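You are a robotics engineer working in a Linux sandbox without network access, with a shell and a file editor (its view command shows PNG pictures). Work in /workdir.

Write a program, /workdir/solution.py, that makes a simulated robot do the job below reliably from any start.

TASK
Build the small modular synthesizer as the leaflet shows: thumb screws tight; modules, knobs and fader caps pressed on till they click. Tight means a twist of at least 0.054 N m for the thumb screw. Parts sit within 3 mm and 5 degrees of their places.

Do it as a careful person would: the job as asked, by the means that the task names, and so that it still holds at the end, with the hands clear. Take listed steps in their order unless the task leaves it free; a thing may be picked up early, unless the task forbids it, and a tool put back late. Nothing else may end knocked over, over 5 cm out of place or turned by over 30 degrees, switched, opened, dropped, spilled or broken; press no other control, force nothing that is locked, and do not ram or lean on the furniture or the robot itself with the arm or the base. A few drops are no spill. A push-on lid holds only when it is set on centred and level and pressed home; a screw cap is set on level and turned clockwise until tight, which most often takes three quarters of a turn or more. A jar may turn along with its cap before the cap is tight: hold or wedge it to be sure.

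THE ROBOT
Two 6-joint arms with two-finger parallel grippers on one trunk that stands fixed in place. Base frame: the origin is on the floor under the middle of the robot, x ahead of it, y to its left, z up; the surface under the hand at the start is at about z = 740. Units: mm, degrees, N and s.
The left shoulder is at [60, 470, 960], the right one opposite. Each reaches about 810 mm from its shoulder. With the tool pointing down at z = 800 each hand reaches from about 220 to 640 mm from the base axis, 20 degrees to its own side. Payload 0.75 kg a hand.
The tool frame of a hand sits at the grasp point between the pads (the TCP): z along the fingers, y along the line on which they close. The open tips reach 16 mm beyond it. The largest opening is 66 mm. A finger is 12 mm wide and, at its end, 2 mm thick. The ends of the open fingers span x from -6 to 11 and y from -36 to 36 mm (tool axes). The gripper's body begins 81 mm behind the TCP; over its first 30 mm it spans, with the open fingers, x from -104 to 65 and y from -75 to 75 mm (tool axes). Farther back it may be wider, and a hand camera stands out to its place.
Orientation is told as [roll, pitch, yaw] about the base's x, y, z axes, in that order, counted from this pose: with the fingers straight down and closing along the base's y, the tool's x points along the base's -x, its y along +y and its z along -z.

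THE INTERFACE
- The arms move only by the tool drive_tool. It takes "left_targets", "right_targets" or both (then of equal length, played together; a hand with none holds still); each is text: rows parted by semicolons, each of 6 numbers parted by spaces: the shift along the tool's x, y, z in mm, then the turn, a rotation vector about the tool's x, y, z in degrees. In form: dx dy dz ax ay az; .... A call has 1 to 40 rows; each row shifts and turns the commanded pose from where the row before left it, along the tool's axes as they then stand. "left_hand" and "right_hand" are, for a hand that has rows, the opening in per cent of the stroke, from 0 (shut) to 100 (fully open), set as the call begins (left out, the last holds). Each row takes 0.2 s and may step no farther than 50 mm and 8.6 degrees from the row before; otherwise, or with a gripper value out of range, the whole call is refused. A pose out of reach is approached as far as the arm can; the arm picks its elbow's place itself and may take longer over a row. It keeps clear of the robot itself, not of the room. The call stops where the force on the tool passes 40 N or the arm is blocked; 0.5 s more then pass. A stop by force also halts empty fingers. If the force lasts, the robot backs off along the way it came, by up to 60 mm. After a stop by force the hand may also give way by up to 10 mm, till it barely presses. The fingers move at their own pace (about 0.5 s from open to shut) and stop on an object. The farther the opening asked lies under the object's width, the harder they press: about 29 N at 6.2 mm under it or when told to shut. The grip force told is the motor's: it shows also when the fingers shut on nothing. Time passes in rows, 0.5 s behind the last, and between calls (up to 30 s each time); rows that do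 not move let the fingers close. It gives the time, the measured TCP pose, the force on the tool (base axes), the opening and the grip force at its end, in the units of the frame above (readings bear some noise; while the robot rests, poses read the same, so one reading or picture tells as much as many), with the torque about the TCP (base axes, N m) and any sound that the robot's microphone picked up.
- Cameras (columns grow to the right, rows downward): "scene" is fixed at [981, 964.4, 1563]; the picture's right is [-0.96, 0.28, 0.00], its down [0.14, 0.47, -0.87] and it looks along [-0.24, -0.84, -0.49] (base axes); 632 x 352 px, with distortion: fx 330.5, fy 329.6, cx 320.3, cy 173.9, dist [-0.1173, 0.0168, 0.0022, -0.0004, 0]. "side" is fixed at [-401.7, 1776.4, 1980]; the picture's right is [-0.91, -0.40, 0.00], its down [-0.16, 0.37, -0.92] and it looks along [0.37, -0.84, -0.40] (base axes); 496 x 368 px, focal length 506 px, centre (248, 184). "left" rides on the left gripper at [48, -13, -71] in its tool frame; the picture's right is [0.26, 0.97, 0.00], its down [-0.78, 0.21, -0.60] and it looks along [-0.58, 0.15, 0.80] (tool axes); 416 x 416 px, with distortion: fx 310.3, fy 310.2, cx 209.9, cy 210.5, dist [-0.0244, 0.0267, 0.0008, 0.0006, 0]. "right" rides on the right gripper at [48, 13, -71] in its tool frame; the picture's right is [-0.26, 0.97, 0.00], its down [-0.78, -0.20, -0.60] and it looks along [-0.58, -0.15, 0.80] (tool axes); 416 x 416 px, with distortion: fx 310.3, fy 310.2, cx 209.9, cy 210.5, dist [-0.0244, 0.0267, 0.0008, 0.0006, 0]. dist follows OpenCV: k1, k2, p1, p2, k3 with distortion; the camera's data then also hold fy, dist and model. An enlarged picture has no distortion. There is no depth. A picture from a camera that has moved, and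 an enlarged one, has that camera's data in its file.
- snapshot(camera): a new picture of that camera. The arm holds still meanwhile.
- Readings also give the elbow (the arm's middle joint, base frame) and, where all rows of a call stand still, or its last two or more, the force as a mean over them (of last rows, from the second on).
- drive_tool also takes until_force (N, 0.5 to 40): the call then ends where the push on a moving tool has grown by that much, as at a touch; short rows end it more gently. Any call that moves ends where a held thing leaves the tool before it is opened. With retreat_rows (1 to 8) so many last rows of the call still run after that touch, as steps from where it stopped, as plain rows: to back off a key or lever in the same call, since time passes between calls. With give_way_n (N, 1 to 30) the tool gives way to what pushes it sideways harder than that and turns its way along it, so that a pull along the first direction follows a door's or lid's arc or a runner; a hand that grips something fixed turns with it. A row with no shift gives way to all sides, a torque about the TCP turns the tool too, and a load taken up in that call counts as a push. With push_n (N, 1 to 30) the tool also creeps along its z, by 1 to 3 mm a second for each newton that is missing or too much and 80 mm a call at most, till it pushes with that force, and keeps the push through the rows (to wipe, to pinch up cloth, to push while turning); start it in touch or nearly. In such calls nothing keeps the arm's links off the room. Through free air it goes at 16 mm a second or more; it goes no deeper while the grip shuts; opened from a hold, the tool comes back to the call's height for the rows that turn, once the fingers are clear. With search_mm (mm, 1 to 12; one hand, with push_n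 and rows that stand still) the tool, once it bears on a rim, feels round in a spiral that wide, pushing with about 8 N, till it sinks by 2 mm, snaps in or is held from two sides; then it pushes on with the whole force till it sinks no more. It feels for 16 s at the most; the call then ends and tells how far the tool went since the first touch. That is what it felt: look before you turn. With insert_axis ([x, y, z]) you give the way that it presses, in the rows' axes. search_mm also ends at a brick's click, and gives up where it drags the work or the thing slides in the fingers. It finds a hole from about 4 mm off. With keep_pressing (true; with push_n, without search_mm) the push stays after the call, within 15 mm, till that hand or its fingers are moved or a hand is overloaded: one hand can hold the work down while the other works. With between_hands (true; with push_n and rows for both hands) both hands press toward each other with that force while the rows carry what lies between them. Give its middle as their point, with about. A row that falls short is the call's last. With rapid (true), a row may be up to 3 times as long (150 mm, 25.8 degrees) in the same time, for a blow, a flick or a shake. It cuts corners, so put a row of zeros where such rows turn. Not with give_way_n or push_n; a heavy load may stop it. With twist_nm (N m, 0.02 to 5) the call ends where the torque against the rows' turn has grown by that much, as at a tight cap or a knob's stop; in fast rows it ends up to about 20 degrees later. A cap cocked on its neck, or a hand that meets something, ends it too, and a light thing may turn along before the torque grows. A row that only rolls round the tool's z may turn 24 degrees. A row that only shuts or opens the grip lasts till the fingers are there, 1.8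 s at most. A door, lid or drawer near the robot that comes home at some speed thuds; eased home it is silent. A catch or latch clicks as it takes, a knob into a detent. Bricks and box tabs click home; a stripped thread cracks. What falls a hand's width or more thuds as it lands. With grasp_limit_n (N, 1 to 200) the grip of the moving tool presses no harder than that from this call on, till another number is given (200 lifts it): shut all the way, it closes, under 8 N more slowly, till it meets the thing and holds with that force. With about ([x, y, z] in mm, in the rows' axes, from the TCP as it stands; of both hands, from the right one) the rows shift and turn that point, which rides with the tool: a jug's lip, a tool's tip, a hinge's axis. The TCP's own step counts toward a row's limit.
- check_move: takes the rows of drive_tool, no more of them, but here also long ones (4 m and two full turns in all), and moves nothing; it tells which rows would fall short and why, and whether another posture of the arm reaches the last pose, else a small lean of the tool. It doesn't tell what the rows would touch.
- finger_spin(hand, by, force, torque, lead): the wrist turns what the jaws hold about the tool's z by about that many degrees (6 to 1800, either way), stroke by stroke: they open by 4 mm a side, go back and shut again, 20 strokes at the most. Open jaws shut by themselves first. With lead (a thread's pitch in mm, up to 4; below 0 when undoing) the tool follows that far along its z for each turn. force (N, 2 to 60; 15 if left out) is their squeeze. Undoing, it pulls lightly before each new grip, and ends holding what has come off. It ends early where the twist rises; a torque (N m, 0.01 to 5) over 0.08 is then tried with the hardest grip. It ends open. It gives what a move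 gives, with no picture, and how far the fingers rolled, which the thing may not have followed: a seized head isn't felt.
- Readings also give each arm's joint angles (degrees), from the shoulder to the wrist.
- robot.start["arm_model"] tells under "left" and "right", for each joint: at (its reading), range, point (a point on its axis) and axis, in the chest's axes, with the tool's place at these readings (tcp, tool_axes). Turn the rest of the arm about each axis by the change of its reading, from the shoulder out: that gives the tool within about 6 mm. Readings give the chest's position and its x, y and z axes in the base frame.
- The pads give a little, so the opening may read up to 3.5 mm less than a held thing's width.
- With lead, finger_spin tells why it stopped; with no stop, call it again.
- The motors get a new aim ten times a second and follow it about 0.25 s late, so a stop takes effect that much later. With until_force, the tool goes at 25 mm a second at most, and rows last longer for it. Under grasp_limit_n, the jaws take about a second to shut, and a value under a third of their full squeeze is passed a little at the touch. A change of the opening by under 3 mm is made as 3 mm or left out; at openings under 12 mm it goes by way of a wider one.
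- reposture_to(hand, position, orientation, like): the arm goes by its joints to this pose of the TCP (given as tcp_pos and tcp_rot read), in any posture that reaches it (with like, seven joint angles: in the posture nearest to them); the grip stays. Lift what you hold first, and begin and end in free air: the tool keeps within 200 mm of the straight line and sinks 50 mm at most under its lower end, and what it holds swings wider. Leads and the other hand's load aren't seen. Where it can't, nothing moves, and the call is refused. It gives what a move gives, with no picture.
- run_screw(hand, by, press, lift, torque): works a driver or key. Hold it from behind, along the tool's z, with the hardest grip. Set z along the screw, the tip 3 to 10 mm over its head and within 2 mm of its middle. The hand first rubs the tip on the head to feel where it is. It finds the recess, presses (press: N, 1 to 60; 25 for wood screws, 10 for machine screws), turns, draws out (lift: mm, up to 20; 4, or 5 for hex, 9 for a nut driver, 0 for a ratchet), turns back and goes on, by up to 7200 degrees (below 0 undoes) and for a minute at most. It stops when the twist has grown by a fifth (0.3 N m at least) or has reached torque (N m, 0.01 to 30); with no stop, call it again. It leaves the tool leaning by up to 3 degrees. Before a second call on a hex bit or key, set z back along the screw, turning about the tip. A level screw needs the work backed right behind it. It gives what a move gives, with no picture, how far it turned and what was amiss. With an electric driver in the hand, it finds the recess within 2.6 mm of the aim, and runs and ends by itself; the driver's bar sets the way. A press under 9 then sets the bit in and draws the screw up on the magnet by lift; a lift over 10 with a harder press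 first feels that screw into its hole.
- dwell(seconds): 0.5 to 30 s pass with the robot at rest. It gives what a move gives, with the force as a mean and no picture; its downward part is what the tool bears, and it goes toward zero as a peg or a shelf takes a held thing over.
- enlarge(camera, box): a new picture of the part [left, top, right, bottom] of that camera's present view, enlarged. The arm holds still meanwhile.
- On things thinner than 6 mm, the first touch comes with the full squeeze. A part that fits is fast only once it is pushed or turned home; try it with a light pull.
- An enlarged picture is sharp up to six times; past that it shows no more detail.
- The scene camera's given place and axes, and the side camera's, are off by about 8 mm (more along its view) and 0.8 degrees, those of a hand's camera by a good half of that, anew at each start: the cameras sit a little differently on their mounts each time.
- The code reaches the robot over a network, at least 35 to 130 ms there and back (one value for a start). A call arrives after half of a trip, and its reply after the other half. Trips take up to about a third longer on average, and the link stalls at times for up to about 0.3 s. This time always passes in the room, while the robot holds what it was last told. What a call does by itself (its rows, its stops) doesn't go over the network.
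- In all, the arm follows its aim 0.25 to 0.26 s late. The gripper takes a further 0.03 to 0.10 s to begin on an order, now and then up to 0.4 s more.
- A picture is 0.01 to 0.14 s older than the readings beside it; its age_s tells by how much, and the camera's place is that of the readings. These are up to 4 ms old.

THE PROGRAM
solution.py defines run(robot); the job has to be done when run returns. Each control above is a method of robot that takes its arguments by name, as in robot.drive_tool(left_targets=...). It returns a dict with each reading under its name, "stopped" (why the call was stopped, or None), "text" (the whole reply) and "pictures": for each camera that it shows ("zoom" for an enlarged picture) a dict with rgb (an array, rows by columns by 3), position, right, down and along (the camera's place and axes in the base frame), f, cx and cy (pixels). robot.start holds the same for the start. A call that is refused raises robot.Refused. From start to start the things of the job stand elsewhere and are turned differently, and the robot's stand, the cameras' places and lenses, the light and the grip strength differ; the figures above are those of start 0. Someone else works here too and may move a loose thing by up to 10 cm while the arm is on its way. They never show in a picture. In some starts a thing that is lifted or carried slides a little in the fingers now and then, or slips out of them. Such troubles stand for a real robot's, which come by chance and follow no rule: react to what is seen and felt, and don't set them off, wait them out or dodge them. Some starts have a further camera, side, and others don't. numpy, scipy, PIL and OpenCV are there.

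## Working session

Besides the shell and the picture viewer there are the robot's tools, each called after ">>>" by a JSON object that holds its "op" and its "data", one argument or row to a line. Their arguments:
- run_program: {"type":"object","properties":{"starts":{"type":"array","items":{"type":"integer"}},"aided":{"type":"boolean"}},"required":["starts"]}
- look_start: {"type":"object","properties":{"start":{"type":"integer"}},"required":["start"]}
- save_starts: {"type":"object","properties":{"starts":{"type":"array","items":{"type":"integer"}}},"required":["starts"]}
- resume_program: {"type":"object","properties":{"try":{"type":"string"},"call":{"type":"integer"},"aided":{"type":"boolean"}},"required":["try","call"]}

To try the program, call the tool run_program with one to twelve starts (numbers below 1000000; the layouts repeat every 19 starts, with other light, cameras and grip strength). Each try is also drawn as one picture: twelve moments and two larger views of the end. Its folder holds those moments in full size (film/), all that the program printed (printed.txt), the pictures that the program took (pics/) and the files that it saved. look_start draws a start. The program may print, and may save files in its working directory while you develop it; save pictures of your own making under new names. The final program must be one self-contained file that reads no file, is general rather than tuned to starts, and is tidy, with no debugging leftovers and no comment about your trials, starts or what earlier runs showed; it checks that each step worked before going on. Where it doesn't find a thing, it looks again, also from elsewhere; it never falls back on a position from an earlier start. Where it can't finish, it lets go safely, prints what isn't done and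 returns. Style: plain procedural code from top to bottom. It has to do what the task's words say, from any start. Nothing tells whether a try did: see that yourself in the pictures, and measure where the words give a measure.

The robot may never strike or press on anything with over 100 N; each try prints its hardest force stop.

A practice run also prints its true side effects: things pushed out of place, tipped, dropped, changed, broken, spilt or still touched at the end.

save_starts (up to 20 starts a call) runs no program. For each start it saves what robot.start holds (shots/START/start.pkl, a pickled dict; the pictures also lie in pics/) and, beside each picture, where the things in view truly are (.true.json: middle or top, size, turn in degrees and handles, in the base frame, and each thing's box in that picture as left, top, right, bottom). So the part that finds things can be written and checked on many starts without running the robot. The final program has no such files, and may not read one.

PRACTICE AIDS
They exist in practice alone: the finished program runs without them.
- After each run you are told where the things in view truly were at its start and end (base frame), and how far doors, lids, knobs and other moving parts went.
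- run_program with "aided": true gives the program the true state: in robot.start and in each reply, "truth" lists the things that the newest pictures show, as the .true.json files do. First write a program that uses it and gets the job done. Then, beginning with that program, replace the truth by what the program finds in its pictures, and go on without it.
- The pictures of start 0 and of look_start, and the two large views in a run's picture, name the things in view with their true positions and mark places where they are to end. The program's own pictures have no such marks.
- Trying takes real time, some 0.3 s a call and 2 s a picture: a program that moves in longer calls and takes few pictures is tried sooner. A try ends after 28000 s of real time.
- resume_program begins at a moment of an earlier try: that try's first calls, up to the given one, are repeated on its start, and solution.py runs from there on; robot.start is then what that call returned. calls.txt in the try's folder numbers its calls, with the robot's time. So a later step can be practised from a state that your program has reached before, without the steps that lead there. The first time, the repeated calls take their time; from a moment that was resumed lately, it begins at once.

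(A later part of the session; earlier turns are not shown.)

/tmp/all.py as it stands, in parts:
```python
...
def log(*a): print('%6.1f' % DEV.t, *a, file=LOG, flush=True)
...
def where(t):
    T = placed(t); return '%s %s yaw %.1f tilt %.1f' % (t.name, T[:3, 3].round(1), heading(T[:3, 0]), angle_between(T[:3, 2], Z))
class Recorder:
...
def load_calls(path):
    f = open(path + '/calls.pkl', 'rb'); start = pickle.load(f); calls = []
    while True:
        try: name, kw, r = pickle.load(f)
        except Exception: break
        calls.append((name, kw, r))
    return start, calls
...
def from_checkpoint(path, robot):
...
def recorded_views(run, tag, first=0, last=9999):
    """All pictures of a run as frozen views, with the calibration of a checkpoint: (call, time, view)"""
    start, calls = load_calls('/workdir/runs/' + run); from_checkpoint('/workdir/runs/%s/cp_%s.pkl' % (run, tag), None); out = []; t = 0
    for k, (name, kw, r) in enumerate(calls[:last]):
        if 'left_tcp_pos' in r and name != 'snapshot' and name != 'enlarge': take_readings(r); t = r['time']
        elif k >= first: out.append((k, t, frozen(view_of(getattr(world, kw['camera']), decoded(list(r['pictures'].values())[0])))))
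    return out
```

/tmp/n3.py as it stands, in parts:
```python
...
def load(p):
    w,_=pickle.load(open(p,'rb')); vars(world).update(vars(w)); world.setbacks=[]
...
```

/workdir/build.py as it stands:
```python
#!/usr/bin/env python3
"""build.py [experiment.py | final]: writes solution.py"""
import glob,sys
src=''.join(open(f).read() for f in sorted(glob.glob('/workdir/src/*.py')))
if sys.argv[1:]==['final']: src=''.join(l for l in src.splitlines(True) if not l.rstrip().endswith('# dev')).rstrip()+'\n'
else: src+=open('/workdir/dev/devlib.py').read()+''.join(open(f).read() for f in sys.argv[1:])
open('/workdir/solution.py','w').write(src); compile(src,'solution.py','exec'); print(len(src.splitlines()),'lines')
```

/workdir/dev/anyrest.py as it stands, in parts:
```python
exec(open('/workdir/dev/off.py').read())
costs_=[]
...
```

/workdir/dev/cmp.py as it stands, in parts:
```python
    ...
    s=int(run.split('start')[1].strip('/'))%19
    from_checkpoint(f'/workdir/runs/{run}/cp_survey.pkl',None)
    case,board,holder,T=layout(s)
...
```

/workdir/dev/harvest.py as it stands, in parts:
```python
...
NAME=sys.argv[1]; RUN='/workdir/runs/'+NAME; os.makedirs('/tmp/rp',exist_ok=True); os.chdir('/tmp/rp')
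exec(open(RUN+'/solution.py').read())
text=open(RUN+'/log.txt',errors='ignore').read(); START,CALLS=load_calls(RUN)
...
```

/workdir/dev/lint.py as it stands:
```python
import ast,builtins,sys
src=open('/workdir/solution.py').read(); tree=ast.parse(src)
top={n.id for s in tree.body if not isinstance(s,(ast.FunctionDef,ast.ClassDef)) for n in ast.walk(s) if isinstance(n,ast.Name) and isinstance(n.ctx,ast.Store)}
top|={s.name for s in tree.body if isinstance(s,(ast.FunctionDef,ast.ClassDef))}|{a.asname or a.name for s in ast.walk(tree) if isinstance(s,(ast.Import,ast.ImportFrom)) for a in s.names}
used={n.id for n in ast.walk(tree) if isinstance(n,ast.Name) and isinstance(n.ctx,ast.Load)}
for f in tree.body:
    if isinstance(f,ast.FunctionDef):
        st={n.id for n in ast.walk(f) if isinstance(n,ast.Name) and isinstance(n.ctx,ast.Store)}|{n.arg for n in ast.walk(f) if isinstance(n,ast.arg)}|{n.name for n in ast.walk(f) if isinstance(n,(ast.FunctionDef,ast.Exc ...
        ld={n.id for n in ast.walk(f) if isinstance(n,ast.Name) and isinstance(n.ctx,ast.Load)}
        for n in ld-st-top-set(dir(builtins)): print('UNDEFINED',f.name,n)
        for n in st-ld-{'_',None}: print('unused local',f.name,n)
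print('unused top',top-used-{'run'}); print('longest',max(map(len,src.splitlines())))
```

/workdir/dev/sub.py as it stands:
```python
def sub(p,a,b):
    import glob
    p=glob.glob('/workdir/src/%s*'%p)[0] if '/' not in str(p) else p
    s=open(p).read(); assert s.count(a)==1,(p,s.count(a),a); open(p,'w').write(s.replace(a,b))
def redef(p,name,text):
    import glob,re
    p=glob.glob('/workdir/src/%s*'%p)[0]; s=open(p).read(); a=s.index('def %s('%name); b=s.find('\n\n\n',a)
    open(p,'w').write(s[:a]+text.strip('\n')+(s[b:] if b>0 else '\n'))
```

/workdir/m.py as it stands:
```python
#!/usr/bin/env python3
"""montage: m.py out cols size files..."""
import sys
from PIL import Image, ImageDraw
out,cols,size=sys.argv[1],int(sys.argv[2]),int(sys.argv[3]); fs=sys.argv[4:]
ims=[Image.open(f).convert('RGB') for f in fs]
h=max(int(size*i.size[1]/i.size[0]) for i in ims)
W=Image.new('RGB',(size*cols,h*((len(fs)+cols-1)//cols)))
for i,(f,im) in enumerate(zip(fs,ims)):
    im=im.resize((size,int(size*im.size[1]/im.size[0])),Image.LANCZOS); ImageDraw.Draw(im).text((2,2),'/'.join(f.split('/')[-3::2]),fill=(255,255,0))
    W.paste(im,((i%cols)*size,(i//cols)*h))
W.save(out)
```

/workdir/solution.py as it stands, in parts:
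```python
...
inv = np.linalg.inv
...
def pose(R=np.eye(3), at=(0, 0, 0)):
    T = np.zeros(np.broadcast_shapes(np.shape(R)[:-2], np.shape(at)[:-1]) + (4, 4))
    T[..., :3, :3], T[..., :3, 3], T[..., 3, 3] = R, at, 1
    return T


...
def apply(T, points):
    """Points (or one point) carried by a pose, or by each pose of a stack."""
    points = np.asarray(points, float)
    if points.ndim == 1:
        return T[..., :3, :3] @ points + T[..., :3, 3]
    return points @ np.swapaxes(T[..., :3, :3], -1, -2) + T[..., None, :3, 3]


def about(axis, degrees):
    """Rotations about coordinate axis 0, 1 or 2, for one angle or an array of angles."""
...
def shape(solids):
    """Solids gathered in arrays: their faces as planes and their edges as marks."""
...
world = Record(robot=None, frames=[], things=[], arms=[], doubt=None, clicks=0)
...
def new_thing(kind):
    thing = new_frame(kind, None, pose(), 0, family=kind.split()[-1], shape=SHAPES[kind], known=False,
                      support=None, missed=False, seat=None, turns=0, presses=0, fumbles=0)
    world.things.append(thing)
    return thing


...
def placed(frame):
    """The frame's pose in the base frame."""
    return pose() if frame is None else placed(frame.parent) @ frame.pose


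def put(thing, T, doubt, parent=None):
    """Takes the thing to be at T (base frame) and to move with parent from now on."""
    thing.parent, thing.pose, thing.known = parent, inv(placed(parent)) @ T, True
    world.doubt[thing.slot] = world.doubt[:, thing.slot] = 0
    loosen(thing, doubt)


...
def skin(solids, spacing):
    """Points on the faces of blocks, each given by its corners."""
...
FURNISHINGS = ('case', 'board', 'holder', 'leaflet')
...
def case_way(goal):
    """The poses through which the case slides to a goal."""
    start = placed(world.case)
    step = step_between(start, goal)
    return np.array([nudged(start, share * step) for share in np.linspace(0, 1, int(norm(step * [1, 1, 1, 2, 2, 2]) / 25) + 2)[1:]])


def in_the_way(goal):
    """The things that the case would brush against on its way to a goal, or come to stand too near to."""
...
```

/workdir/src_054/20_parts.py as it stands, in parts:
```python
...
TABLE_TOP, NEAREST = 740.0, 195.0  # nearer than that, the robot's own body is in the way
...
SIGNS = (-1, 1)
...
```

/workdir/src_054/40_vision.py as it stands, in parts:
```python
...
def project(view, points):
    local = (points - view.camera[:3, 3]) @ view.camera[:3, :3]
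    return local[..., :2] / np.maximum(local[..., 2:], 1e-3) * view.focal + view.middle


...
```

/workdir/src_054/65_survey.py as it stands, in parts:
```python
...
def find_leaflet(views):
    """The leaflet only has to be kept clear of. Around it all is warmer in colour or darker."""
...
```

View /workdir/runs/054_start229/film.png

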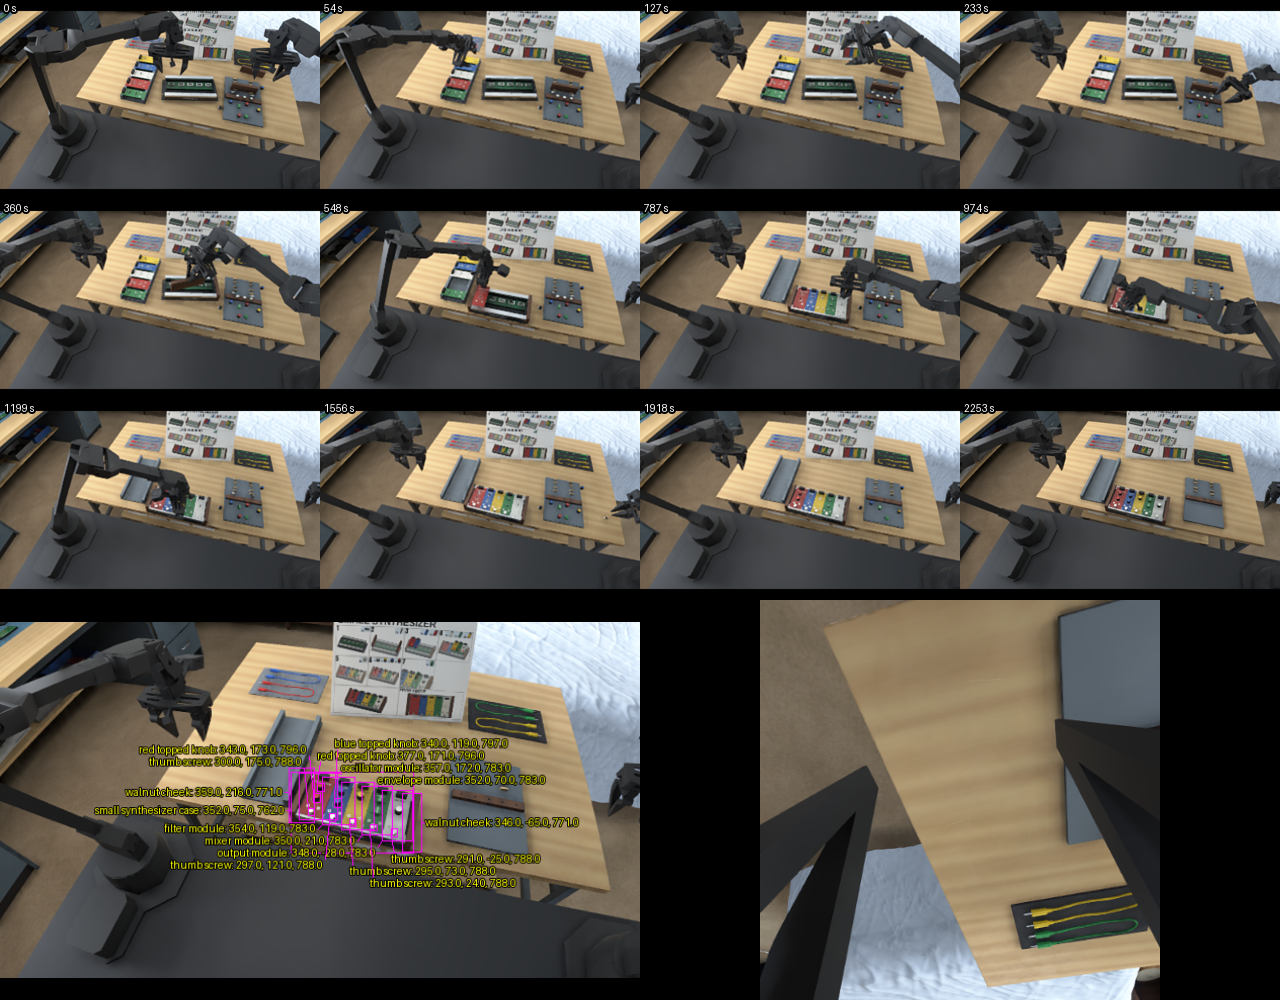

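```bash
cd /workdir && cat > /tmp/t229.py <<'EOF'
exec(open('dev/off.py').read()) if False else None
import sys; sys.argv=['x']
exec(open('solution.py').read())
import types
world.frames, world.things, world.doubt = [], [], np.zeros((0,0))
world.case, holder, board = new_thing('case'), new_thing('holder'), new_thing('board')
world.table = new_thing('table'); world.left = Record(tool=None); world.right = Record(tool=None)
put(world.case, pose(about(2,-93),(352,75,740)), 1)
put(holder, pose(about(2,0),(495,310,740)), 1)
put(board, pose(about(2,0),(480,-255,740)), 1)
home = pose(about(2,-78),(474,35,740))
known_things = lambda but=(): [holder, board]
inverses = inv(np.r_[[placed(world.case)], case_way(home)])
for t in (holder, board):
    points = apply(inverses @ placed(t), skin(t.shape['corners'][:1], 8))
    print(t.name, np.max(abs(points[..., :2]) - (149, 70), -1).min(1).round(1), t.shape['corners'][0].max(0))
print([t.name for t in in_the_way(home)])
EOF
python3 /tmp/t229.py; grep -n "def holder_solids" -A8 src/20_parts.py
```

```text
holder [15.  22.7 26.6 29.4 32.2 35.  39.2] [164.5  69.6   7.5]
board [74.1 73.4 65.8 54.6 43.1 33.5 26.2] [144.7  99.7   9. ]
[]
38:def holder_solids():
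39-    return [box('holder', (-164.5, 164.5), (-69.6, 69.6), (0, 7.5), 0.7)] + [
40-        box('holder', (-164.5, 164.5), (52 * s, 66 * s), (7.5, 33.6), 0.5) for s in SIGNS]
41-
42-
43-def module_solids(colour):
44-    width, _, shafts = MODULES[colour]
45-    solids = [box(colour, span(0, width + 0.3), (-64, 64), (-PANEL, 0)), spot('hole', 0, SCREW_Y, 2.4, 0, 0.4),
46-              box('black', (-13.4, 13.4), (47.8, 58.2), (0, 17.4), 0.5),
```

```bash
cd /workdir && cat dev/full.py; cat > dev/home.py <<'EOF'
_install = install
def install(kind, seat):
    log('HOME', world.home[:3, 3], [where(t) for t in in_the_way(world.home)], '|', [where(t) for t in known_things() if t.family in FURNISHINGS or t.family == 'leaflet'])
    _install(kind, seat)
_finish = finish
def finish(steps):
    log('HOME', world.home[:3, 3], [where(t) for t in in_the_way(world.home)], '|', [where(t) for t in known_things()])
    _finish(steps)
_run = run
def run(robot): _run(Recorder(robot))
EOF
python3 build.py dev/home.py; grep -n "FURNISHINGS =" solution.py
```

```text
_run = run
def run(robot):
    import traceback
    try: _run(Recorder(robot))
    except Exception: log('CRASH', traceback.format_exc()); raise
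2402 lines
1025:FURNISHINGS = ('case', 'board', 'holder', 'leaflet')
```

>>> {"op": "run_program", "data": {
  "starts": [229],
  "aided": true
}}

```text
start 229: the program ran to its end; ended at 2116 s after 1654 calls; force stops 0; side effects: none; picture: runs/055_start229/film.png
truly, at the start (base frame, mm): small synthesizer case middle [474.0, 35.0, 762.0], turned -78.0 degrees; walnut cheek middle [538.0, -255.0, 772.0], turned 0.0 degrees; walnut cheek middle [694.0, -315.0, 763.0], turned -9.0 degrees; oscillator module middle [429.0, 310.0, 773.0], turned 0.0 degrees; filter module middle [562.0, 310.0, 773.0], turned 0.0 degrees; envelope module middle [626.0, 310.0, 773.0], turned 0.0 degrees; mixer module middle [360.0, 310.0, 773.0], turned 0.0 degrees; output module middle [498.0, 310.0, 773.0], turned 0.0 degrees; thumb screw middle [511.0, -299.0, 756.0], turned 99.0 degrees; thumb screw middle [475.0, -219.0, 763.0], turned -90.0 degrees; thumb screw middle [475.0, -255.0, 763.0], turned -90.0 degrees; thumb screw middle [475.0, -291.0, 763.0], turned -90.0 degrees; thumb screw middle [509.0, -201.0, 756.0], turned -77.0 degrees; red topped knob middle [365.0, -230.0, 757.0], turned -90.0 degrees; red topped knob middle [443.0, -271.0, 757.0], turned -56.0 degrees; blue topped knob middle [589.0, -368.0, 748.0], turned 15.0 degrees
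truly, at the end (base frame, mm): small synthesizer case middle [346.0, 69.0, 762.0], turned -93.0 degrees; walnut cheek middle [339.0, -72.0, 771.0], turned -92.0 degrees; walnut cheek middle [353.0, 209.0, 771.0], turned -93.0 degrees; oscillator module middle [350.0, 166.0, 783.0], turned -93.0 degrees; filter module middle [348.0, 112.0, 783.0], turned -93.0 degrees; envelope module middle [346.0, 64.0, 783.0], turned -93.0 degrees; mixer module middle [343.0, 15.0, 783.0], turned -93.0 degrees; output module middle [341.0, -34.0, 783.0], turned -92.0 degrees; thumb screw middle [284.0, -31.0, 788.0], turned 155.0 degrees; thumb screw middle [294.0, 169.0, 788.0], turned 36.0 degrees; thumb screw middle [291.0, 115.0, 788.0], turned -97.0 degrees; thumb screw middle [289.0, 66.0, 788.0], turned -124.0 degrees; thumb screw middle [286.0, 18.0, 788.0], turned 171.0 degrees; red topped knob middle [370.0, 165.0, 797.0], turned 38.0 degrees; red topped knob middle [336.0, 167.0, 797.0], turned 108.0 degrees; blue topped knob middle [334.0, 113.0, 797.0], turned -12.0 degrees
The synthesizer is built.
```

```bash
cd /workdir && cp final_054.py solution.py; grep -E "HOME|leaflet|work pose" runs/055_start229/log.txt | grep -v " view " | cut -c1-420 | sed -n '1,6p;$p'; grep -n "def find_leaflet" -A25 src/*.py | cut -c1-170
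```

```text
  38.9 leaflet [663.   -4.  -75.9] 0.9557737
 286.1 HOME [486.01  35.75 739.9 ] [] | ['case [486.   35.8 739.9] yaw -78.1 tilt 0.0', 'leaflet [663.  -4. 740.] yaw -75.9 tilt 0.0', 'holder [516.2 310.8 740. ] yaw -4.3 tilt 0.0', 'board [ 489.4 -254.3  739.9] yaw -0.5 tilt 0.0']
 332.2 HOME [486.01  35.75 739.9 ] [] | ['case [487.   36.4 739.9] yaw -78.0 tilt 0.0', 'leaflet [663.  -4. 740.] yaw -75.9 tilt 0.0', 'holder [516.2 310.8 740. ] yaw -4.3 tilt 0.0', 'board [ 489.5 -254.4  739.9] yaw -0.4 tilt 0.0']
 450.9 work pose 4.807996036342152 1.7480375144039841 [371.4  70.  740. ] -90.0
 494.3 HOME [486.01  35.75 739.9 ] ['leaflet [663.  -4. 740.] yaw -75.9 tilt 0.0'] | ['case [373.6  67.2 740. ] yaw -89.9 tilt 0.0', 'leaflet [663.  -4. 740.] yaw -75.9 tilt 0.0', 'holder [515.7 311.6 740. ] yaw -0.8 tilt 0.0', 'board [ 489.3 -254.3  739.9] yaw -0.5 tilt 0.0']
 539.0 HOME [486.01  35.75 739.9 ] ['leaflet [663.  -4. 740.] yaw -75.9 tilt 0.0'] | ['case [373.8  66.7 739.8] yaw -89.8 tilt 0.1', 'leaflet [663.  -4. 740.] yaw -75.9 tilt 0.0', 'holder [515.5 311.2 740.1] yaw -0.7 tilt 0.0', 'board [ 489.3 -254.3  739.9] yaw -0.5 tilt 0.0']
2112.2 HOME [486.01  35.75 739.9 ] ['leaflet [663.  -4. 740.] yaw -75.9 tilt 0.0'] | ['table [  0.   0. 740.] yaw 0.0 tilt 0.0', '-1 finger [326.8 418.9 975.5] yaw -179.8 tilt 178.6', '1 finger [326.7 484.9 974.4] yaw -179.8 tilt 178.6', '-1 finger [342.3   0.3 842.4] yaw 176.7 tilt 178.5', '1 finger [343.7  25.3 842.2] yaw 176.7 tilt 178.5', 'case [358.2  71.1 740.1] yaw -93.0 tilt 0.1', 'leaflet [663.  -4. 740.] ya
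src/65_survey.py:250:def find_leaflet(views):
src/65_survey.py-251-    """The leaflet only has to be kept clear of. Around it all is warmer in colour or darker."""
src/65_survey.py-252-    border = np.r_[np.linspace((-200, -96, 1), (200, -96, 1), 24),
src/65_survey.py-253-                   *(np.linspace((210 * s, -91, 10), (210 * s, 30, 250), 12) for s in SIGNS)]
src/65_survey.py-254-    outward = np.repeat([-Y, -X, X], [24, 12, 12], 0)
src/65_survey.py-255-    best = np.array([720.0, 0, -90])
src/65_survey.py-256-    for stride in (1, 0.3):
src/65_survey.py-257-        trials = best + stride * np.array(list(itertools.product(range(-90, 91, 10), range(-200, 201, 20), range(-24, 25, 3))))
src/65_survey.py-258-        poses, scores = pose(about(2, trials[:, 2]), trials * [1, 1, 0] + TABLE_TOP * Z), 0
src/65_survey.py-259-        for view in views:
src/65_survey.py-260-            pixels = [project(view, apply(poses, border + s * 11 * stride * outward)) for s in (1, -1)]
src/65_survey.py-261-            change = np.subtract(*(colours_at(np.log(cv2.blur(view.rgb, (3, 3)) + 12), side) for side in pixels))
src/65_survey.py-262-            contrast = np.maximum((change[..., 0] - change[..., 2]) / 0.12 * (change[..., 2] < 0.3), -change[..., 2] / 0.8)
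src/65_survey.py-263-            scores = scores + np.mean(np.clip(contrast, 0, 1) * in_picture(view, pixels[0]), 1)
src/65_survey.py-264-        best = trials[scores.argmax()]
src/65_survey.py-265-    put(new_thing('leaflet'), poses[scores.argmax()], 0)
src/65_survey.py-266-    log('leaflet', best, scores.max())  # dev
src/65_survey.py-267-    return scores.max() > 0.8
src/65_survey.py-268-
src/65_survey.py-269-
src/65_survey.py-270-def find_holder(arm):
src/65_survey.py-271-    """The holder is under those modules that lie level and in line."""
src/65_survey.py-272-    holder = new_thing('holder')
src/65_survey.py-273-    poses = np.array([placed(thing) for thing in known_things() if thing.family == 'module'] or [pose()])
src/65_survey.py-274-    T = poses[np.argmin(cdist(poses[:, :3, 3], poses[:, :3, 3]).sum(1))]
src/65_survey.py-275-    T = pose(about(2, heading(T[:3, 0])), (*T[:2, 3], TABLE_TOP))
```

```bash
cd /workdir && for f in runs/04[0-9]_start*/log.txt runs/05[235]_start*/log.txt; do s=$(echo $f | sed 's/.*start\([0-9]*\).*/\1/'); l=$(grep -E "^ *[0-9.]+ leaflet \[" $f | sed 's/.*leaflet//' | tr '\n' ' '); [ -n "$l" ] && echo "L$((s%19)) $s $l"; done | sort -V | uniq | cut -c1-120; grep -n "find_leaflet" -B12 -A6 src/65_survey.py | sed -n '20,70p' | cut -c1-170
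```

```text
L0 133  [710.   54.  -96.9] 1.3775381 
L0 171  [710.   54.  -96.9] 1.3815376 
L0 190  [713.  54. -96.] 1.3807662 
L1 134  [639.   84.  -76.8] 0.92930824 
L1 134  [822.  146.  -79.2] 0.94432354 
L1 134  [825.  146.  -79.2] 0.86824733 
L1 172  [657.   14.  -76.8] 0.9011601 
L1 172  [657.   14.  -76.8] 0.91637325 
L1 191  [825.  152.  -78.3] 0.88909173 
L1 229  [663.   -4.  -75.9] 0.9557737 
L2 135  [793.   26.  -93.9] 1.3384365 
L2 192  [793.  26. -93.] 1.2978911 
L2 192  [793.  26. -93.] 1.3059702 
L3 136  [753.  -14.  -91.2] 1.4690602 
L3 193  [753.  -14.  -90.9] 1.151268 
L4 175  [717.  -74.  -93.9] 1.3047265 
L4 194  [717.  -74.  -93.9] 1.290128 
L4 194  [717.  -74.  -93.9] 1.2966313 
L5 195  [783.   86.  -90.9] 1.3568984 
L5 195  [783.   86.  -90.9] 1.3613245 
L6 177  [717.   74.  -88.2] 1.3101056 
L6 196  [717.   74.  -86.4] 1.3779695 
L7 140  [720.   40.  -85.2] 1.4000535 
L7 140  [723.   40.  -86.1] 1.379884 
L7 178  [720.   40.  -86.1] 1.3545573 
L7 197  [720.   40.  -85.2] 1.3366361 
L7 197  [720.   40.  -85.8] 1.3345158 
L8 141  [700.   40.  -92.1] 1.3374488 
L8 198  [703.   34.  -91.2] 1.1258029 
L9 161  [747.  134.  -89.1] 1.3105417 
L9 161  [747.  134.  -89.1] 1.3114784 
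L9 199  [750.  134.  -88.5] 1.3339499 
L9 199  [750.  134.  -89.1] 1.312779 
L10 181  [760.  140.  -88.8] 1.394722 
L10 200  [759. 140. -90.] 1.4044217 
L10 200  [760. 140. -90.] 1.3836331 
L12 164  [716.  34. -87.] 1.4075534 
L12 202  [717.  34. -87.] 1.3957427 
L13 146  [780.  -60.  -85.2] 1.3348835 
L13 146  [783.  -60.  -85.2] 1.3321915 
L13 165  [783.  -60.  -84.3] 1.1305948 
L13 184  [783.  -60.  -85.8] 1.2845185 
L14 147  [703. -20. -93.] 1.3906884 
L14 223  [703.  -20.  -92.1] 1.3891544 
L14 223  [703. -20. -93.] 1.4005294 
L15 186  [803.  -74.  -93.9] 1.250141 
L16 149  [794.   -6.  -84.3] 1.4928536 
L16 149  [800.    0.  -84.3] 1.3687849 
L17 188  [690.  -26.  -92.1] 1.358177 
L17 188  [693.  -26.  -92.1] 1.4407535 
--
275-    T = pose(about(2, heading(T[:3, 0])), (*T[:2, 3], TABLE_TOP))
276-    if not examine(arm, holder, T):
277-        put(holder, T, leeway(holder, 5))
278-
279-
280-def survey():
281-    """Learns the arms' errors and finds every thing."""
282-    left, right = world.left, world.right
283-    world.case = new_thing('case')
284-    park(right)
285-    if not find_case(left, learn_fingers(left)):
286-        raise Mishap('the case is not found')
287:    if not find_leaflet([look(left, np.array([600, y, TABLE_TOP]), 480, slanted(180, 30)) for y in (-100, 130)]):
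288-        raise Mishap('the leaflet is not found')
289-    views = []
290-    for colour in MODULES:
291-        find(left, new_thing(colour + ' module'), views)
292-    find_holder(left)
293-    park(left)
```

```bash
cd /workdir && python3 - <<'EOF'
import glob, json
seen = {}
for f in glob.glob('shots/*/pics/*.true.json'):
    s = int(f.split('/')[1])
    d = json.load(open(f))
    for t in (d if isinstance(d, list) else d.get('things', d.get('truth', []))):
        if 'leaflet' in str(t.get('name', t)): seen[s % 19] = t
for k in sorted(seen): print(k, str(seen[k])[:150])
EOF
python3 m.py /tmp/a.png 3 416 runs/055_start229/v00[6789].jpg runs/055_start229/v010.jpg 2>&1 | tail -1
```

```text
12 {'name': 'synthesizer leaflet', 'centre': [724.0, 28.0, 873.0], 'size': [420.0, 193.0, 265.0], 'yaw': -87.0, 'tilt': 0, 'foot_top_z': [740.0, 1005.0],
```

View /tmp/a.png

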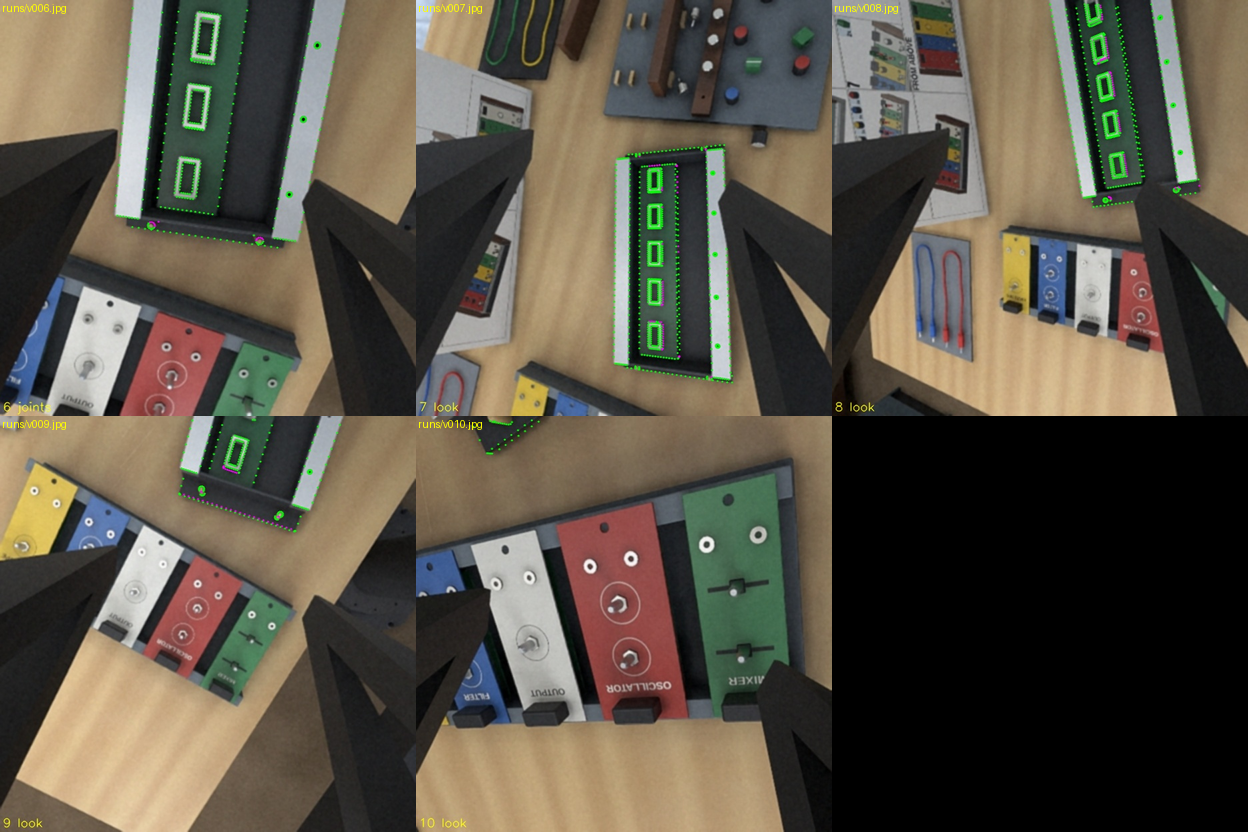

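```bash
cd /workdir && sed -n 1,200p runs/055_start229/log.txt | grep -E "view [6-9] |leaflet" | head; sed -n 85,125p dev/devlib.py | cut -c1-200; cat dev/off.py | head -20; ls runs/055_start229/*.pkl | head -3
```

```text
  35.2 view 6 joints 1_finger:0.21 case:0.97
  37.4 view 7 look 1_finger:0.21 case:0.93
  38.9 view 8 look 1_finger:0.21 case:0.91
  38.9 leaflet [663.   -4.  -75.9] 0.9557737
  40.7 view 9 look 1_finger:0.21 case:0.84
    w, DEV.n = pickle.load(open(path, 'rb')) if isinstance(path, str) else pickle.loads(path); vars(world).update(vars(w)); world.robot = robot
    vars(world).setdefault('work_poses', {}); vars(world).setdefault('setbacks', []); vars(world).setdefault('edge', 250)
    for t in world.things:
        if t.name.startswith('finger'): t.name, t.family = t.family + ' finger', 'finger'
        t.shape = SHAPES[t.name]; vars(t).setdefault('missed', False); vars(t).setdefault('turns', 0); vars(t).setdefault('seat', None)
        if vars(t).pop('fitted', False): t.seat, t.known = inv(placed(world.case)) @ placed(t), False
        if t.seat is not None: world.case.shape = joined(world.case.shape, t.shape, t.seat[:3, 3])
    world.clicks = min(getattr(world, 'clicks', 0), 0)
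    for t in world.things: vars(t).setdefault('presses', 0); vars(t).setdefault('fumbles', 0)
    for a in world.arms:
        a.failures = []
        if not hasattr(a, 'lens'): a.lens = load_calls(os.path.dirname(path))[0]['pictures'][a.name]
def resume(run, tag, robot):
    from_checkpoint('/workdir/runs/%s/cp_%s.pkl' % (run, tag), Recorder(robot)); take_readings(robot.start)
def log_watch(arm, thing, view):
    log_view(view, 'watch'); H = inv(placed(arm.tool)) @ placed(thing); log('      ', where(thing), 'in tool', H[:3, 3] - TIP, H[:3, 2])
def recorded_views(run, tag, first=0, last=9999):
    """All pictures of a run as frozen views, with the calibration of a checkpoint: (call, time, view)"""
    start, calls = load_calls('/workdir/runs/' + run); from_checkpoint('/workdir/runs/%s/cp_%s.pkl' % (run, tag), None); out = []; t = 0
    for k, (name, kw, r) in enumerate(calls[:last]):
        if 'left_tcp_pos' in r and name != 'snapshot' and name != 'enlarge': take_readings(r); t = r['time']
        elif k >= first: out.append((k, t, frozen(view_of(getattr(world, kw['camera']), decoded(list(r['pictures'].values())[0])))))
    return out
import os,glob,sys
os.environ.setdefault('DEVLOG','/dev/stdout'); os.environ['OMP_NUM_THREADS']='1'
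_src=''.join(open(f).read() for f in sorted(glob.glob('/workdir/src/*.py')))+open('/workdir/dev/devlib.py').read()
open('/tmp/all.py','w').write(_src); exec(compile(_src,'/tmp/all.py','exec'))
runs/055_start229/calls.pkl
runs/055_start229/cp_s1.pkl
runs/055_start229/cp_s10.pkl
```

```bash
cd /workdir && cat > dev/leaf.py <<'EOF'
exec(open('/workdir/dev/off.py').read())
import pickle, glob, os
out = {}
for d in sorted(glob.glob('/workdir/runs/0[45]*_start*')):
    run = os.path.basename(d)
    if not os.path.exists(d + '/cp_survey.pkl') or not os.path.exists(d + '/calls.pkl') or run[:3] not in ('048', '049', '053', '055', '041'): continue
    try:
        t_leaf = [float(l.split()[0]) for l in open(d + '/log.txt') if ' leaflet [' in l][0]
        views = [v for k, t, v in recorded_views(run, 'survey', 0, 60) if t <= t_leaf + 0.05][-2:]
        start, calls = load_calls(d)
        truth = [t for r in [start] + [c[2] for c in calls[:400]] for t in r.get('truth', []) if 'leaflet' in t['name']]
        case = [t for r in [start] for t in r.get('truth', []) if 'case' in t['name']]
        out[run] = (views, truth[0] if truth else None, np.array(case[0]['centre'][:2]) - world.home[:2, 3] if case else 0)
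        print(run, int(run.split('start')[1]) % 19, truth and (truth[0]['centre'], truth[0]['yaw']), out[run][2])
    except Exception as e: print(run, 'ERR', repr(e))
pickle.dump(out, open('/tmp/leaf.pkl', 'wb'))
EOF
DEVLOG=/dev/null python3 dev/leaf.py 2>&1 | tail -50
```

```text
041_start134 1 [] [-10.48   0.3 ]
041_start135 2 ([804.0, 51.0, 873.0], -91.0) [10.85 17.93]
041_start140 7 ([718.0, 46.0, 873.0], -86.0) [-0.36  3.11]
041_start146 13 ([785.0, -58.0, 873.0], -85.0) [4.32 2.27]
041_start147 14 [] [4.02 6.79]
041_start149 16 ([784.0, -8.0, 873.0], -85.0) [-7.81 -2.33]
048_start161 9 ([762.0, 151.0, 873.0], -88.0) [12.99  9.51]
048_start164 12 ([724.0, 28.0, 873.0], -87.0) [ 7.24 -3.47]
048_start165 13 ([785.0, -58.0, 873.0], -85.0) [2.39 0.93]
048_start171 0 ([707.0, 42.0, 873.0], -97.0) [-1.36 -7.06]
048_start172 1 [] [-11.54  -0.14]
048_start175 4 ([717.0, -73.0, 873.0], -93.0) [-0.28  0.92]
048_start177 6 ([717.0, 81.0, 873.0], -87.0) [10.59  4.83]
048_start178 7 ([718.0, 46.0, 873.0], -86.0) [-1.53  3.23]
048_start181 10 ([755.0, 142.0, 873.0], -89.0) [-1.45  3.08]
048_start184 13 ([785.0, -58.0, 873.0], -85.0) [1.76 1.87]
048_start186 15 ([807.0, -66.0, 873.0], -92.0) [16.38  7.67]
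048_start188 17 [] [25.52  5.32]
049_start190 0 ([707.0, 42.0, 873.0], -97.0) [-0.95 -7.23]
049_start191 1 [] [-11.23   0.47]
049_start192 2 [] [21.12 17.01]
049_start193 3 ([755.0, -15.0, 873.0], -90.0) [ 2.87 -1.78]
049_start194 4 ([717.0, -73.0, 873.0], -93.0) [1.41 1.46]
049_start195 5 [] [12.85 -0.29]
049_start196 6 ([717.0, 81.0, 873.0], -87.0) [-0.21  3.94]
049_start197 7 [] [-0.74  2.99]
049_start198 8 [] [3.89 4.62]
049_start199 9 [] [12.06  9.49]
049_start200 10 [] [-1.72  2.05]
049_start202 12 ([724.0, 28.0, 873.0], -87.0) [ 4.51 -3.41]
053_start134 1 [] [-10.72   0.58]
053_start149 16 ([784.0, -8.0, 873.0], -85.0) [-8.87 -2.84]
053_start161 9 ([762.0, 151.0, 873.0], -88.0) [13.32  9.57]
053_start172 1 [] [-11.99  -0.39]
053_start188 17 [] [24.6   5.44]
053_start192 2 [] [ 9.77 17.07]
053_start194 4 ([717.0, -73.0, 873.0], -93.0) [0.62 0.92]
053_start195 5 [] [ 0.14 -1.95]
053_start197 7 [] [-0.76  3.08]
053_start199 9 [] [12.03  9.  ]
053_start200 10 [] [-1.99  2.24]
053_start223 14 ([707.0, -12.0, 873.0], -91.0) [3.4  6.34]
055_start229 1 [] [-12.01  -0.75]
```

```bash
cd /workdir && cat > dev/leaf2.py <<'EOF'
exec(open('/workdir/dev/off.py').read())
import pickle
data = pickle.load(open('/tmp/leaf.pkl', 'rb'))
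views = data['055_start229'][0]
border = np.r_[np.linspace((-200, -96, 1), (200, -96, 1), 24), *(np.linspace((210 * s, -91, 10), (210 * s, 30, 250), 12) for s in SIGNS)]
outward = np.repeat([-Y, -X, X], [24, 12, 12], 0)
ims = []
for view in views:
    im = np.ascontiguousarray(np.clip(view.rgb, 0, 255).astype(np.uint8)); im = cv2.resize(im, None, fx=2, fy=2)
    for (x, y, a), c in (((663, -4, -75.9), (255, 0, 255)), ((830, 40, -88), (0, 255, 0))):
        for p in project(view, apply(pose(about(2, a), (x, y, TABLE_TOP)), border)): cv2.circle(im, tuple(int(v) for v in np.clip(2 * p[:2], -50, 2000)), 3, c, -1)
    ims.append(im)
cv2.imwrite('/tmp/a.png', np.hstack(ims)[..., ::-1])
EOF
DEVLOG=/dev/null python3 dev/leaf2.py
```

```text
(no output)
```

View /tmp/a.png

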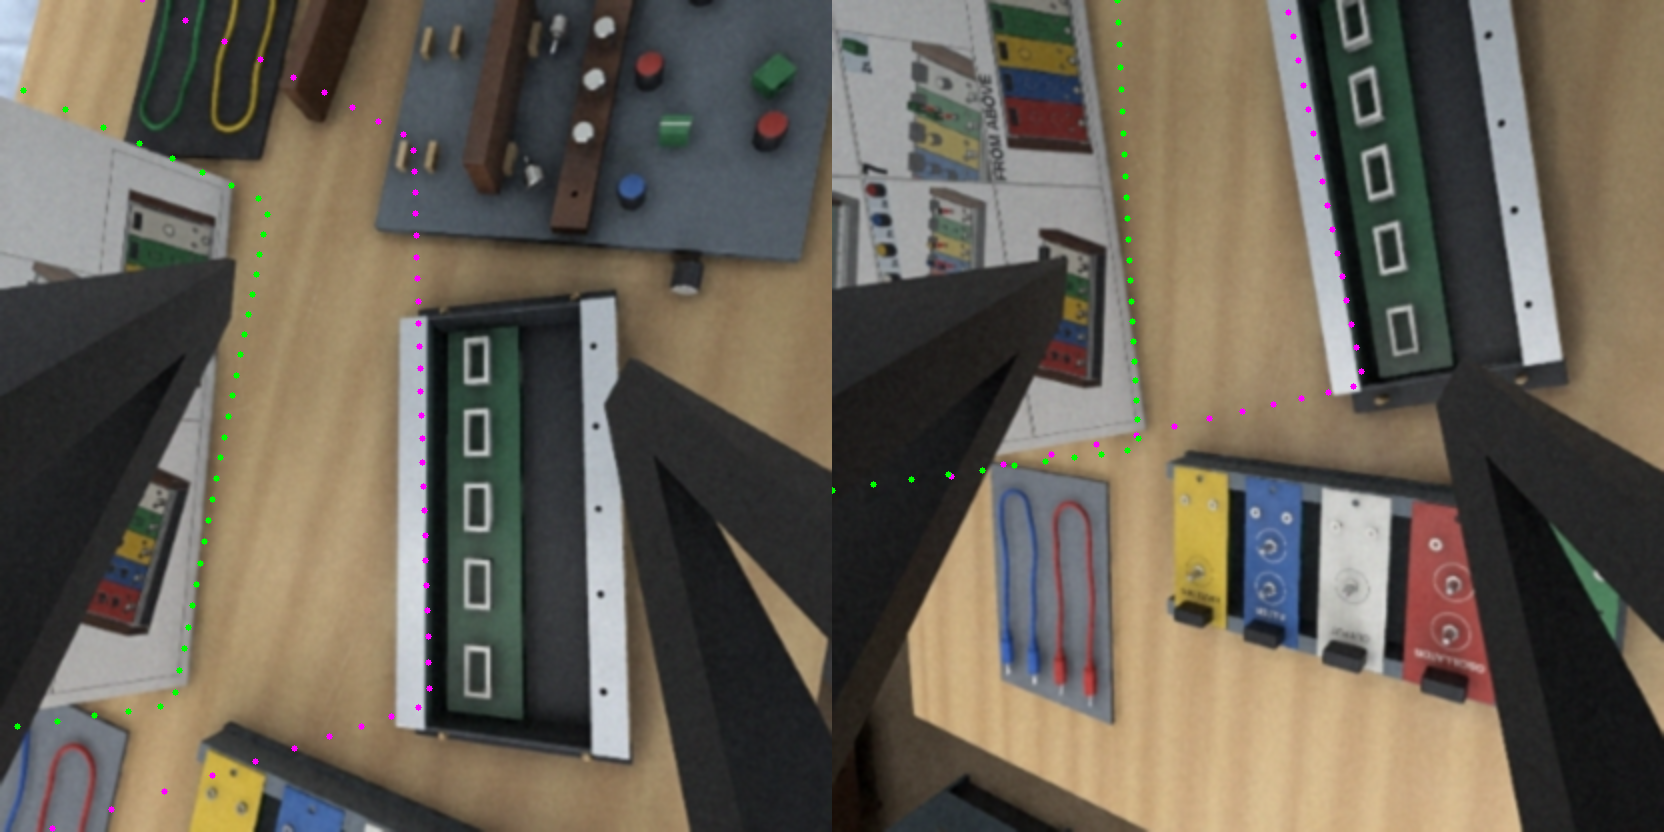

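```bash
cd /workdir && cat > /tmp/ed.py <<'EOF'
exec(open('dev/sub.py').read())
sub('65', "best = np.array([720.0, 0, -90])", "best = np.array([770.0, 0, -90])")
sub('65', "itertools.product(range(-90, 91, 10), range(-200, 201, 20), range(-24, 25, 3))", "itertools.product(range(-140, 141, 10), range(-220, 221, 20), range(-24, 25, 3))")
EOF
python3 /tmp/ed.py; cat > dev/leaf3.py <<'EOF'
exec(open('/workdir/dev/off.py').read())
import pickle, time
data = pickle.load(open('/tmp/leaf.pkl', 'rb'))
from_checkpoint('/workdir/runs/055_start229/cp_survey.pkl', None)
said = []
log = lambda *a: said.append(a)
for run, (views, truth, off) in sorted(data.items(), key=lambda kv: int(kv[0].split('start')[1]) % 19):
    t = time.time(); find_leaflet(views)
    print('L%d' % (int(run.split('start')[1]) % 19), run, said[-1][1], round(float(said[-1][2]), 2), truth and (truth['centre'][:2], truth['yaw']), round(time.time() - t, 1))
EOF
DEVLOG=/dev/null python3 dev/leaf3.py
```

```text
L0 048_start171 [710.   54.  -96.9] 1.37 ([707.0, 42.0], -97.0) 0.3
L0 049_start190 [710.   52.  -96.9] 1.4 ([707.0, 42.0], -97.0) 0.2
L1 041_start134 [846.  34. -81.] 1.3 None 0.2
L1 048_start172 [843.  34. -81.] 1.2 None 0.2
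L1 049_start191 [846.  34. -81.] 1.25 None 0.2
L1 053_start134 [843.   34.  -80.7] 1.29 None 0.2
L1 053_start172 [843.  34. -81.] 1.25 None 0.2
L1 055_start229 [844.   34.  -81.9] 1.24 None 0.2
L2 041_start135 [793.  26. -93.] 1.35 ([804.0, 51.0], -91.0) 0.2
L2 049_start192 [783.  28. -93.] 1.31 None 0.2
L2 053_start192 [793.  28. -93.] 1.29 None 0.2
L3 049_start193 [753. -14. -90.] 1.07 ([755.0, -15.0], -90.0) 0.2
L4 048_start175 [717. -74. -93.] 1.3 ([717.0, -73.0], -93.0) 0.2
L4 049_start194 [717.  -74.  -93.9] 1.3 ([717.0, -73.0], -93.0) 0.2
L4 053_start194 [717. -74. -93.] 1.3 ([717.0, -73.0], -93.0) 0.2
L5 049_start195 [770.   80.  -91.2] 1.33 None 0.2
L5 053_start195 [783.   86.  -90.3] 1.35 None 0.2
L6 048_start177 [706.   74.  -87.9] 1.31 ([717.0, 81.0], -87.0) 0.2
L6 049_start196 [717.   74.  -86.4] 1.37 ([717.0, 81.0], -87.0) 0.2
L7 041_start140 [717.   40.  -86.1] 1.38 ([718.0, 46.0], -86.0) 0.2
L7 048_start178 [720.   40.  -86.1] 1.36 ([718.0, 46.0], -86.0) 0.2
L7 049_start197 [720.   40.  -85.2] 1.33 None 0.2
L7 053_start197 [719.   40.  -85.2] 1.33 None 0.2
L8 049_start198 [700.   40.  -92.1] 1.16 None 0.2
L9 048_start161 [753.  140.  -88.2] 1.31 ([762.0, 151.0], -88.0) 0.2
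L9 049_start199 [756.  140.  -89.1] 1.35 None 0.2
L9 053_start161 [753.  140.  -88.8] 1.34 ([762.0, 151.0], -88.0) 0.3
L9 053_start199 [753.  140.  -89.1] 1.35 None 0.2
L10 048_start181 [759.  134.  -89.1] 1.36 ([755.0, 142.0], -89.0) 0.2
L10 049_start200 [760. 140. -90.] 1.38 None 0.2
L10 053_start200 [760. 140. -90.] 1.4 None 0.3
L12 048_start164 [717.  34. -87.] 1.41 ([724.0, 28.0], -87.0) 0.2
L12 049_start202 [720.  34. -87.] 1.4 ([724.0, 28.0], -87.0) 0.2
L13 041_start146 [783.  -60.  -85.2] 1.35 ([785.0, -58.0], -85.0) 0.2
L13 048_start165 [783.  -54.  -85.2] 1.18 ([785.0, -58.0], -85.0) 0.2
L13 048_start184 [783.  -60.  -85.8] 1.28 ([785.0, -58.0], -85.0) 0.2
L14 041_start147 [703. -20. -93.] 1.36 None 0.2
L14 053_start223 [703.  -20.  -92.1] 1.39 ([707.0, -12.0], -91.0) 0.2
L15 048_start186 [790.  -80.  -92.4] 1.24 ([807.0, -66.0], -92.0) 0.2
L16 041_start149 [793.   -6.  -84.9] 1.48 ([784.0, -8.0], -85.0) 0.2
L16 053_start149 [796.   -6.  -84.3] 1.39 ([784.0, -8.0], -85.0) 0.3
L17 048_start188 [680.  -26.  -92.1] 1.38 None 0.2
L17 053_start188 [680.  -26.  -92.1] 1.41 None 0.2
```

```bash
cd /workdir && grep -n "leaflet" src/*.py | cut -c1-150; python3 build.py final && python3 dev/lint.py; diff solution.py final_054.py; cp solution.py final_056.py; rm -rf src_056; cp -r src src_056
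```

```text
src/20_parts.py:5:MODULES = {  # width, place along the case, places of the shafts; in the leaflet's order
src/20_parts.py:69:    'leaflet': shape([wedge('paper', ((-210, 210), (-96, 96), 0), ((-210, 210), (37, 41), 265), None)]),
src/60_find.py:15:FURNISHINGS = ('case', 'board', 'holder', 'leaflet')
src/65_survey.py:250:def find_leaflet(views):
src/65_survey.py:251:    """The leaflet only has to be kept clear of. Around it all is warmer in colour or darker."""
src/65_survey.py:265:    put(new_thing('leaflet'), poses[scores.argmax()], 0)
src/65_survey.py:266:    log('leaflet', best, scores.max())  # dev
src/65_survey.py:287:    if not find_leaflet([look(left, np.array([600, y, TABLE_TOP]), 480, slanted(180, 30)) for y in (-100, 130)]):
src/65_survey.py:288:        raise Mishap('the leaflet is not found')
src/70_plan.py:69:    """The y of the table's middle, where the leaflet stands."""
src/70_plan.py:70:    return placed(named('leaflet')[0])[1, 3]
src/75_case.py:18:        points = apply(inverses @ placed(thing), skin(thing.shape['corners'][:1], 8 if thing.family != 'leaflet' else 20))
src/90_job.py:6:def leaflet_steps():
src/90_job.py:7:    """Each part with its seat on the case, in the leaflet's order."""
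src/90_job.py:200:    steps = leaflet_steps()
2257 lines
unused top set()
longest 140
1450c1450
<     best = np.array([770.0, 0, -90])
---
>     best = np.array([720.0, 0, -90])
1452c1452
<         trials = best + stride * np.array(list(itertools.product(range(-140, 141, 10), range(-220, 221, 20), range(-24, 25, 3))))
---
>         trials = best + stride * np.array(list(itertools.product(range(-90, 91, 10), range(-200, 201, 20), range(-24, 25, 3))))
```

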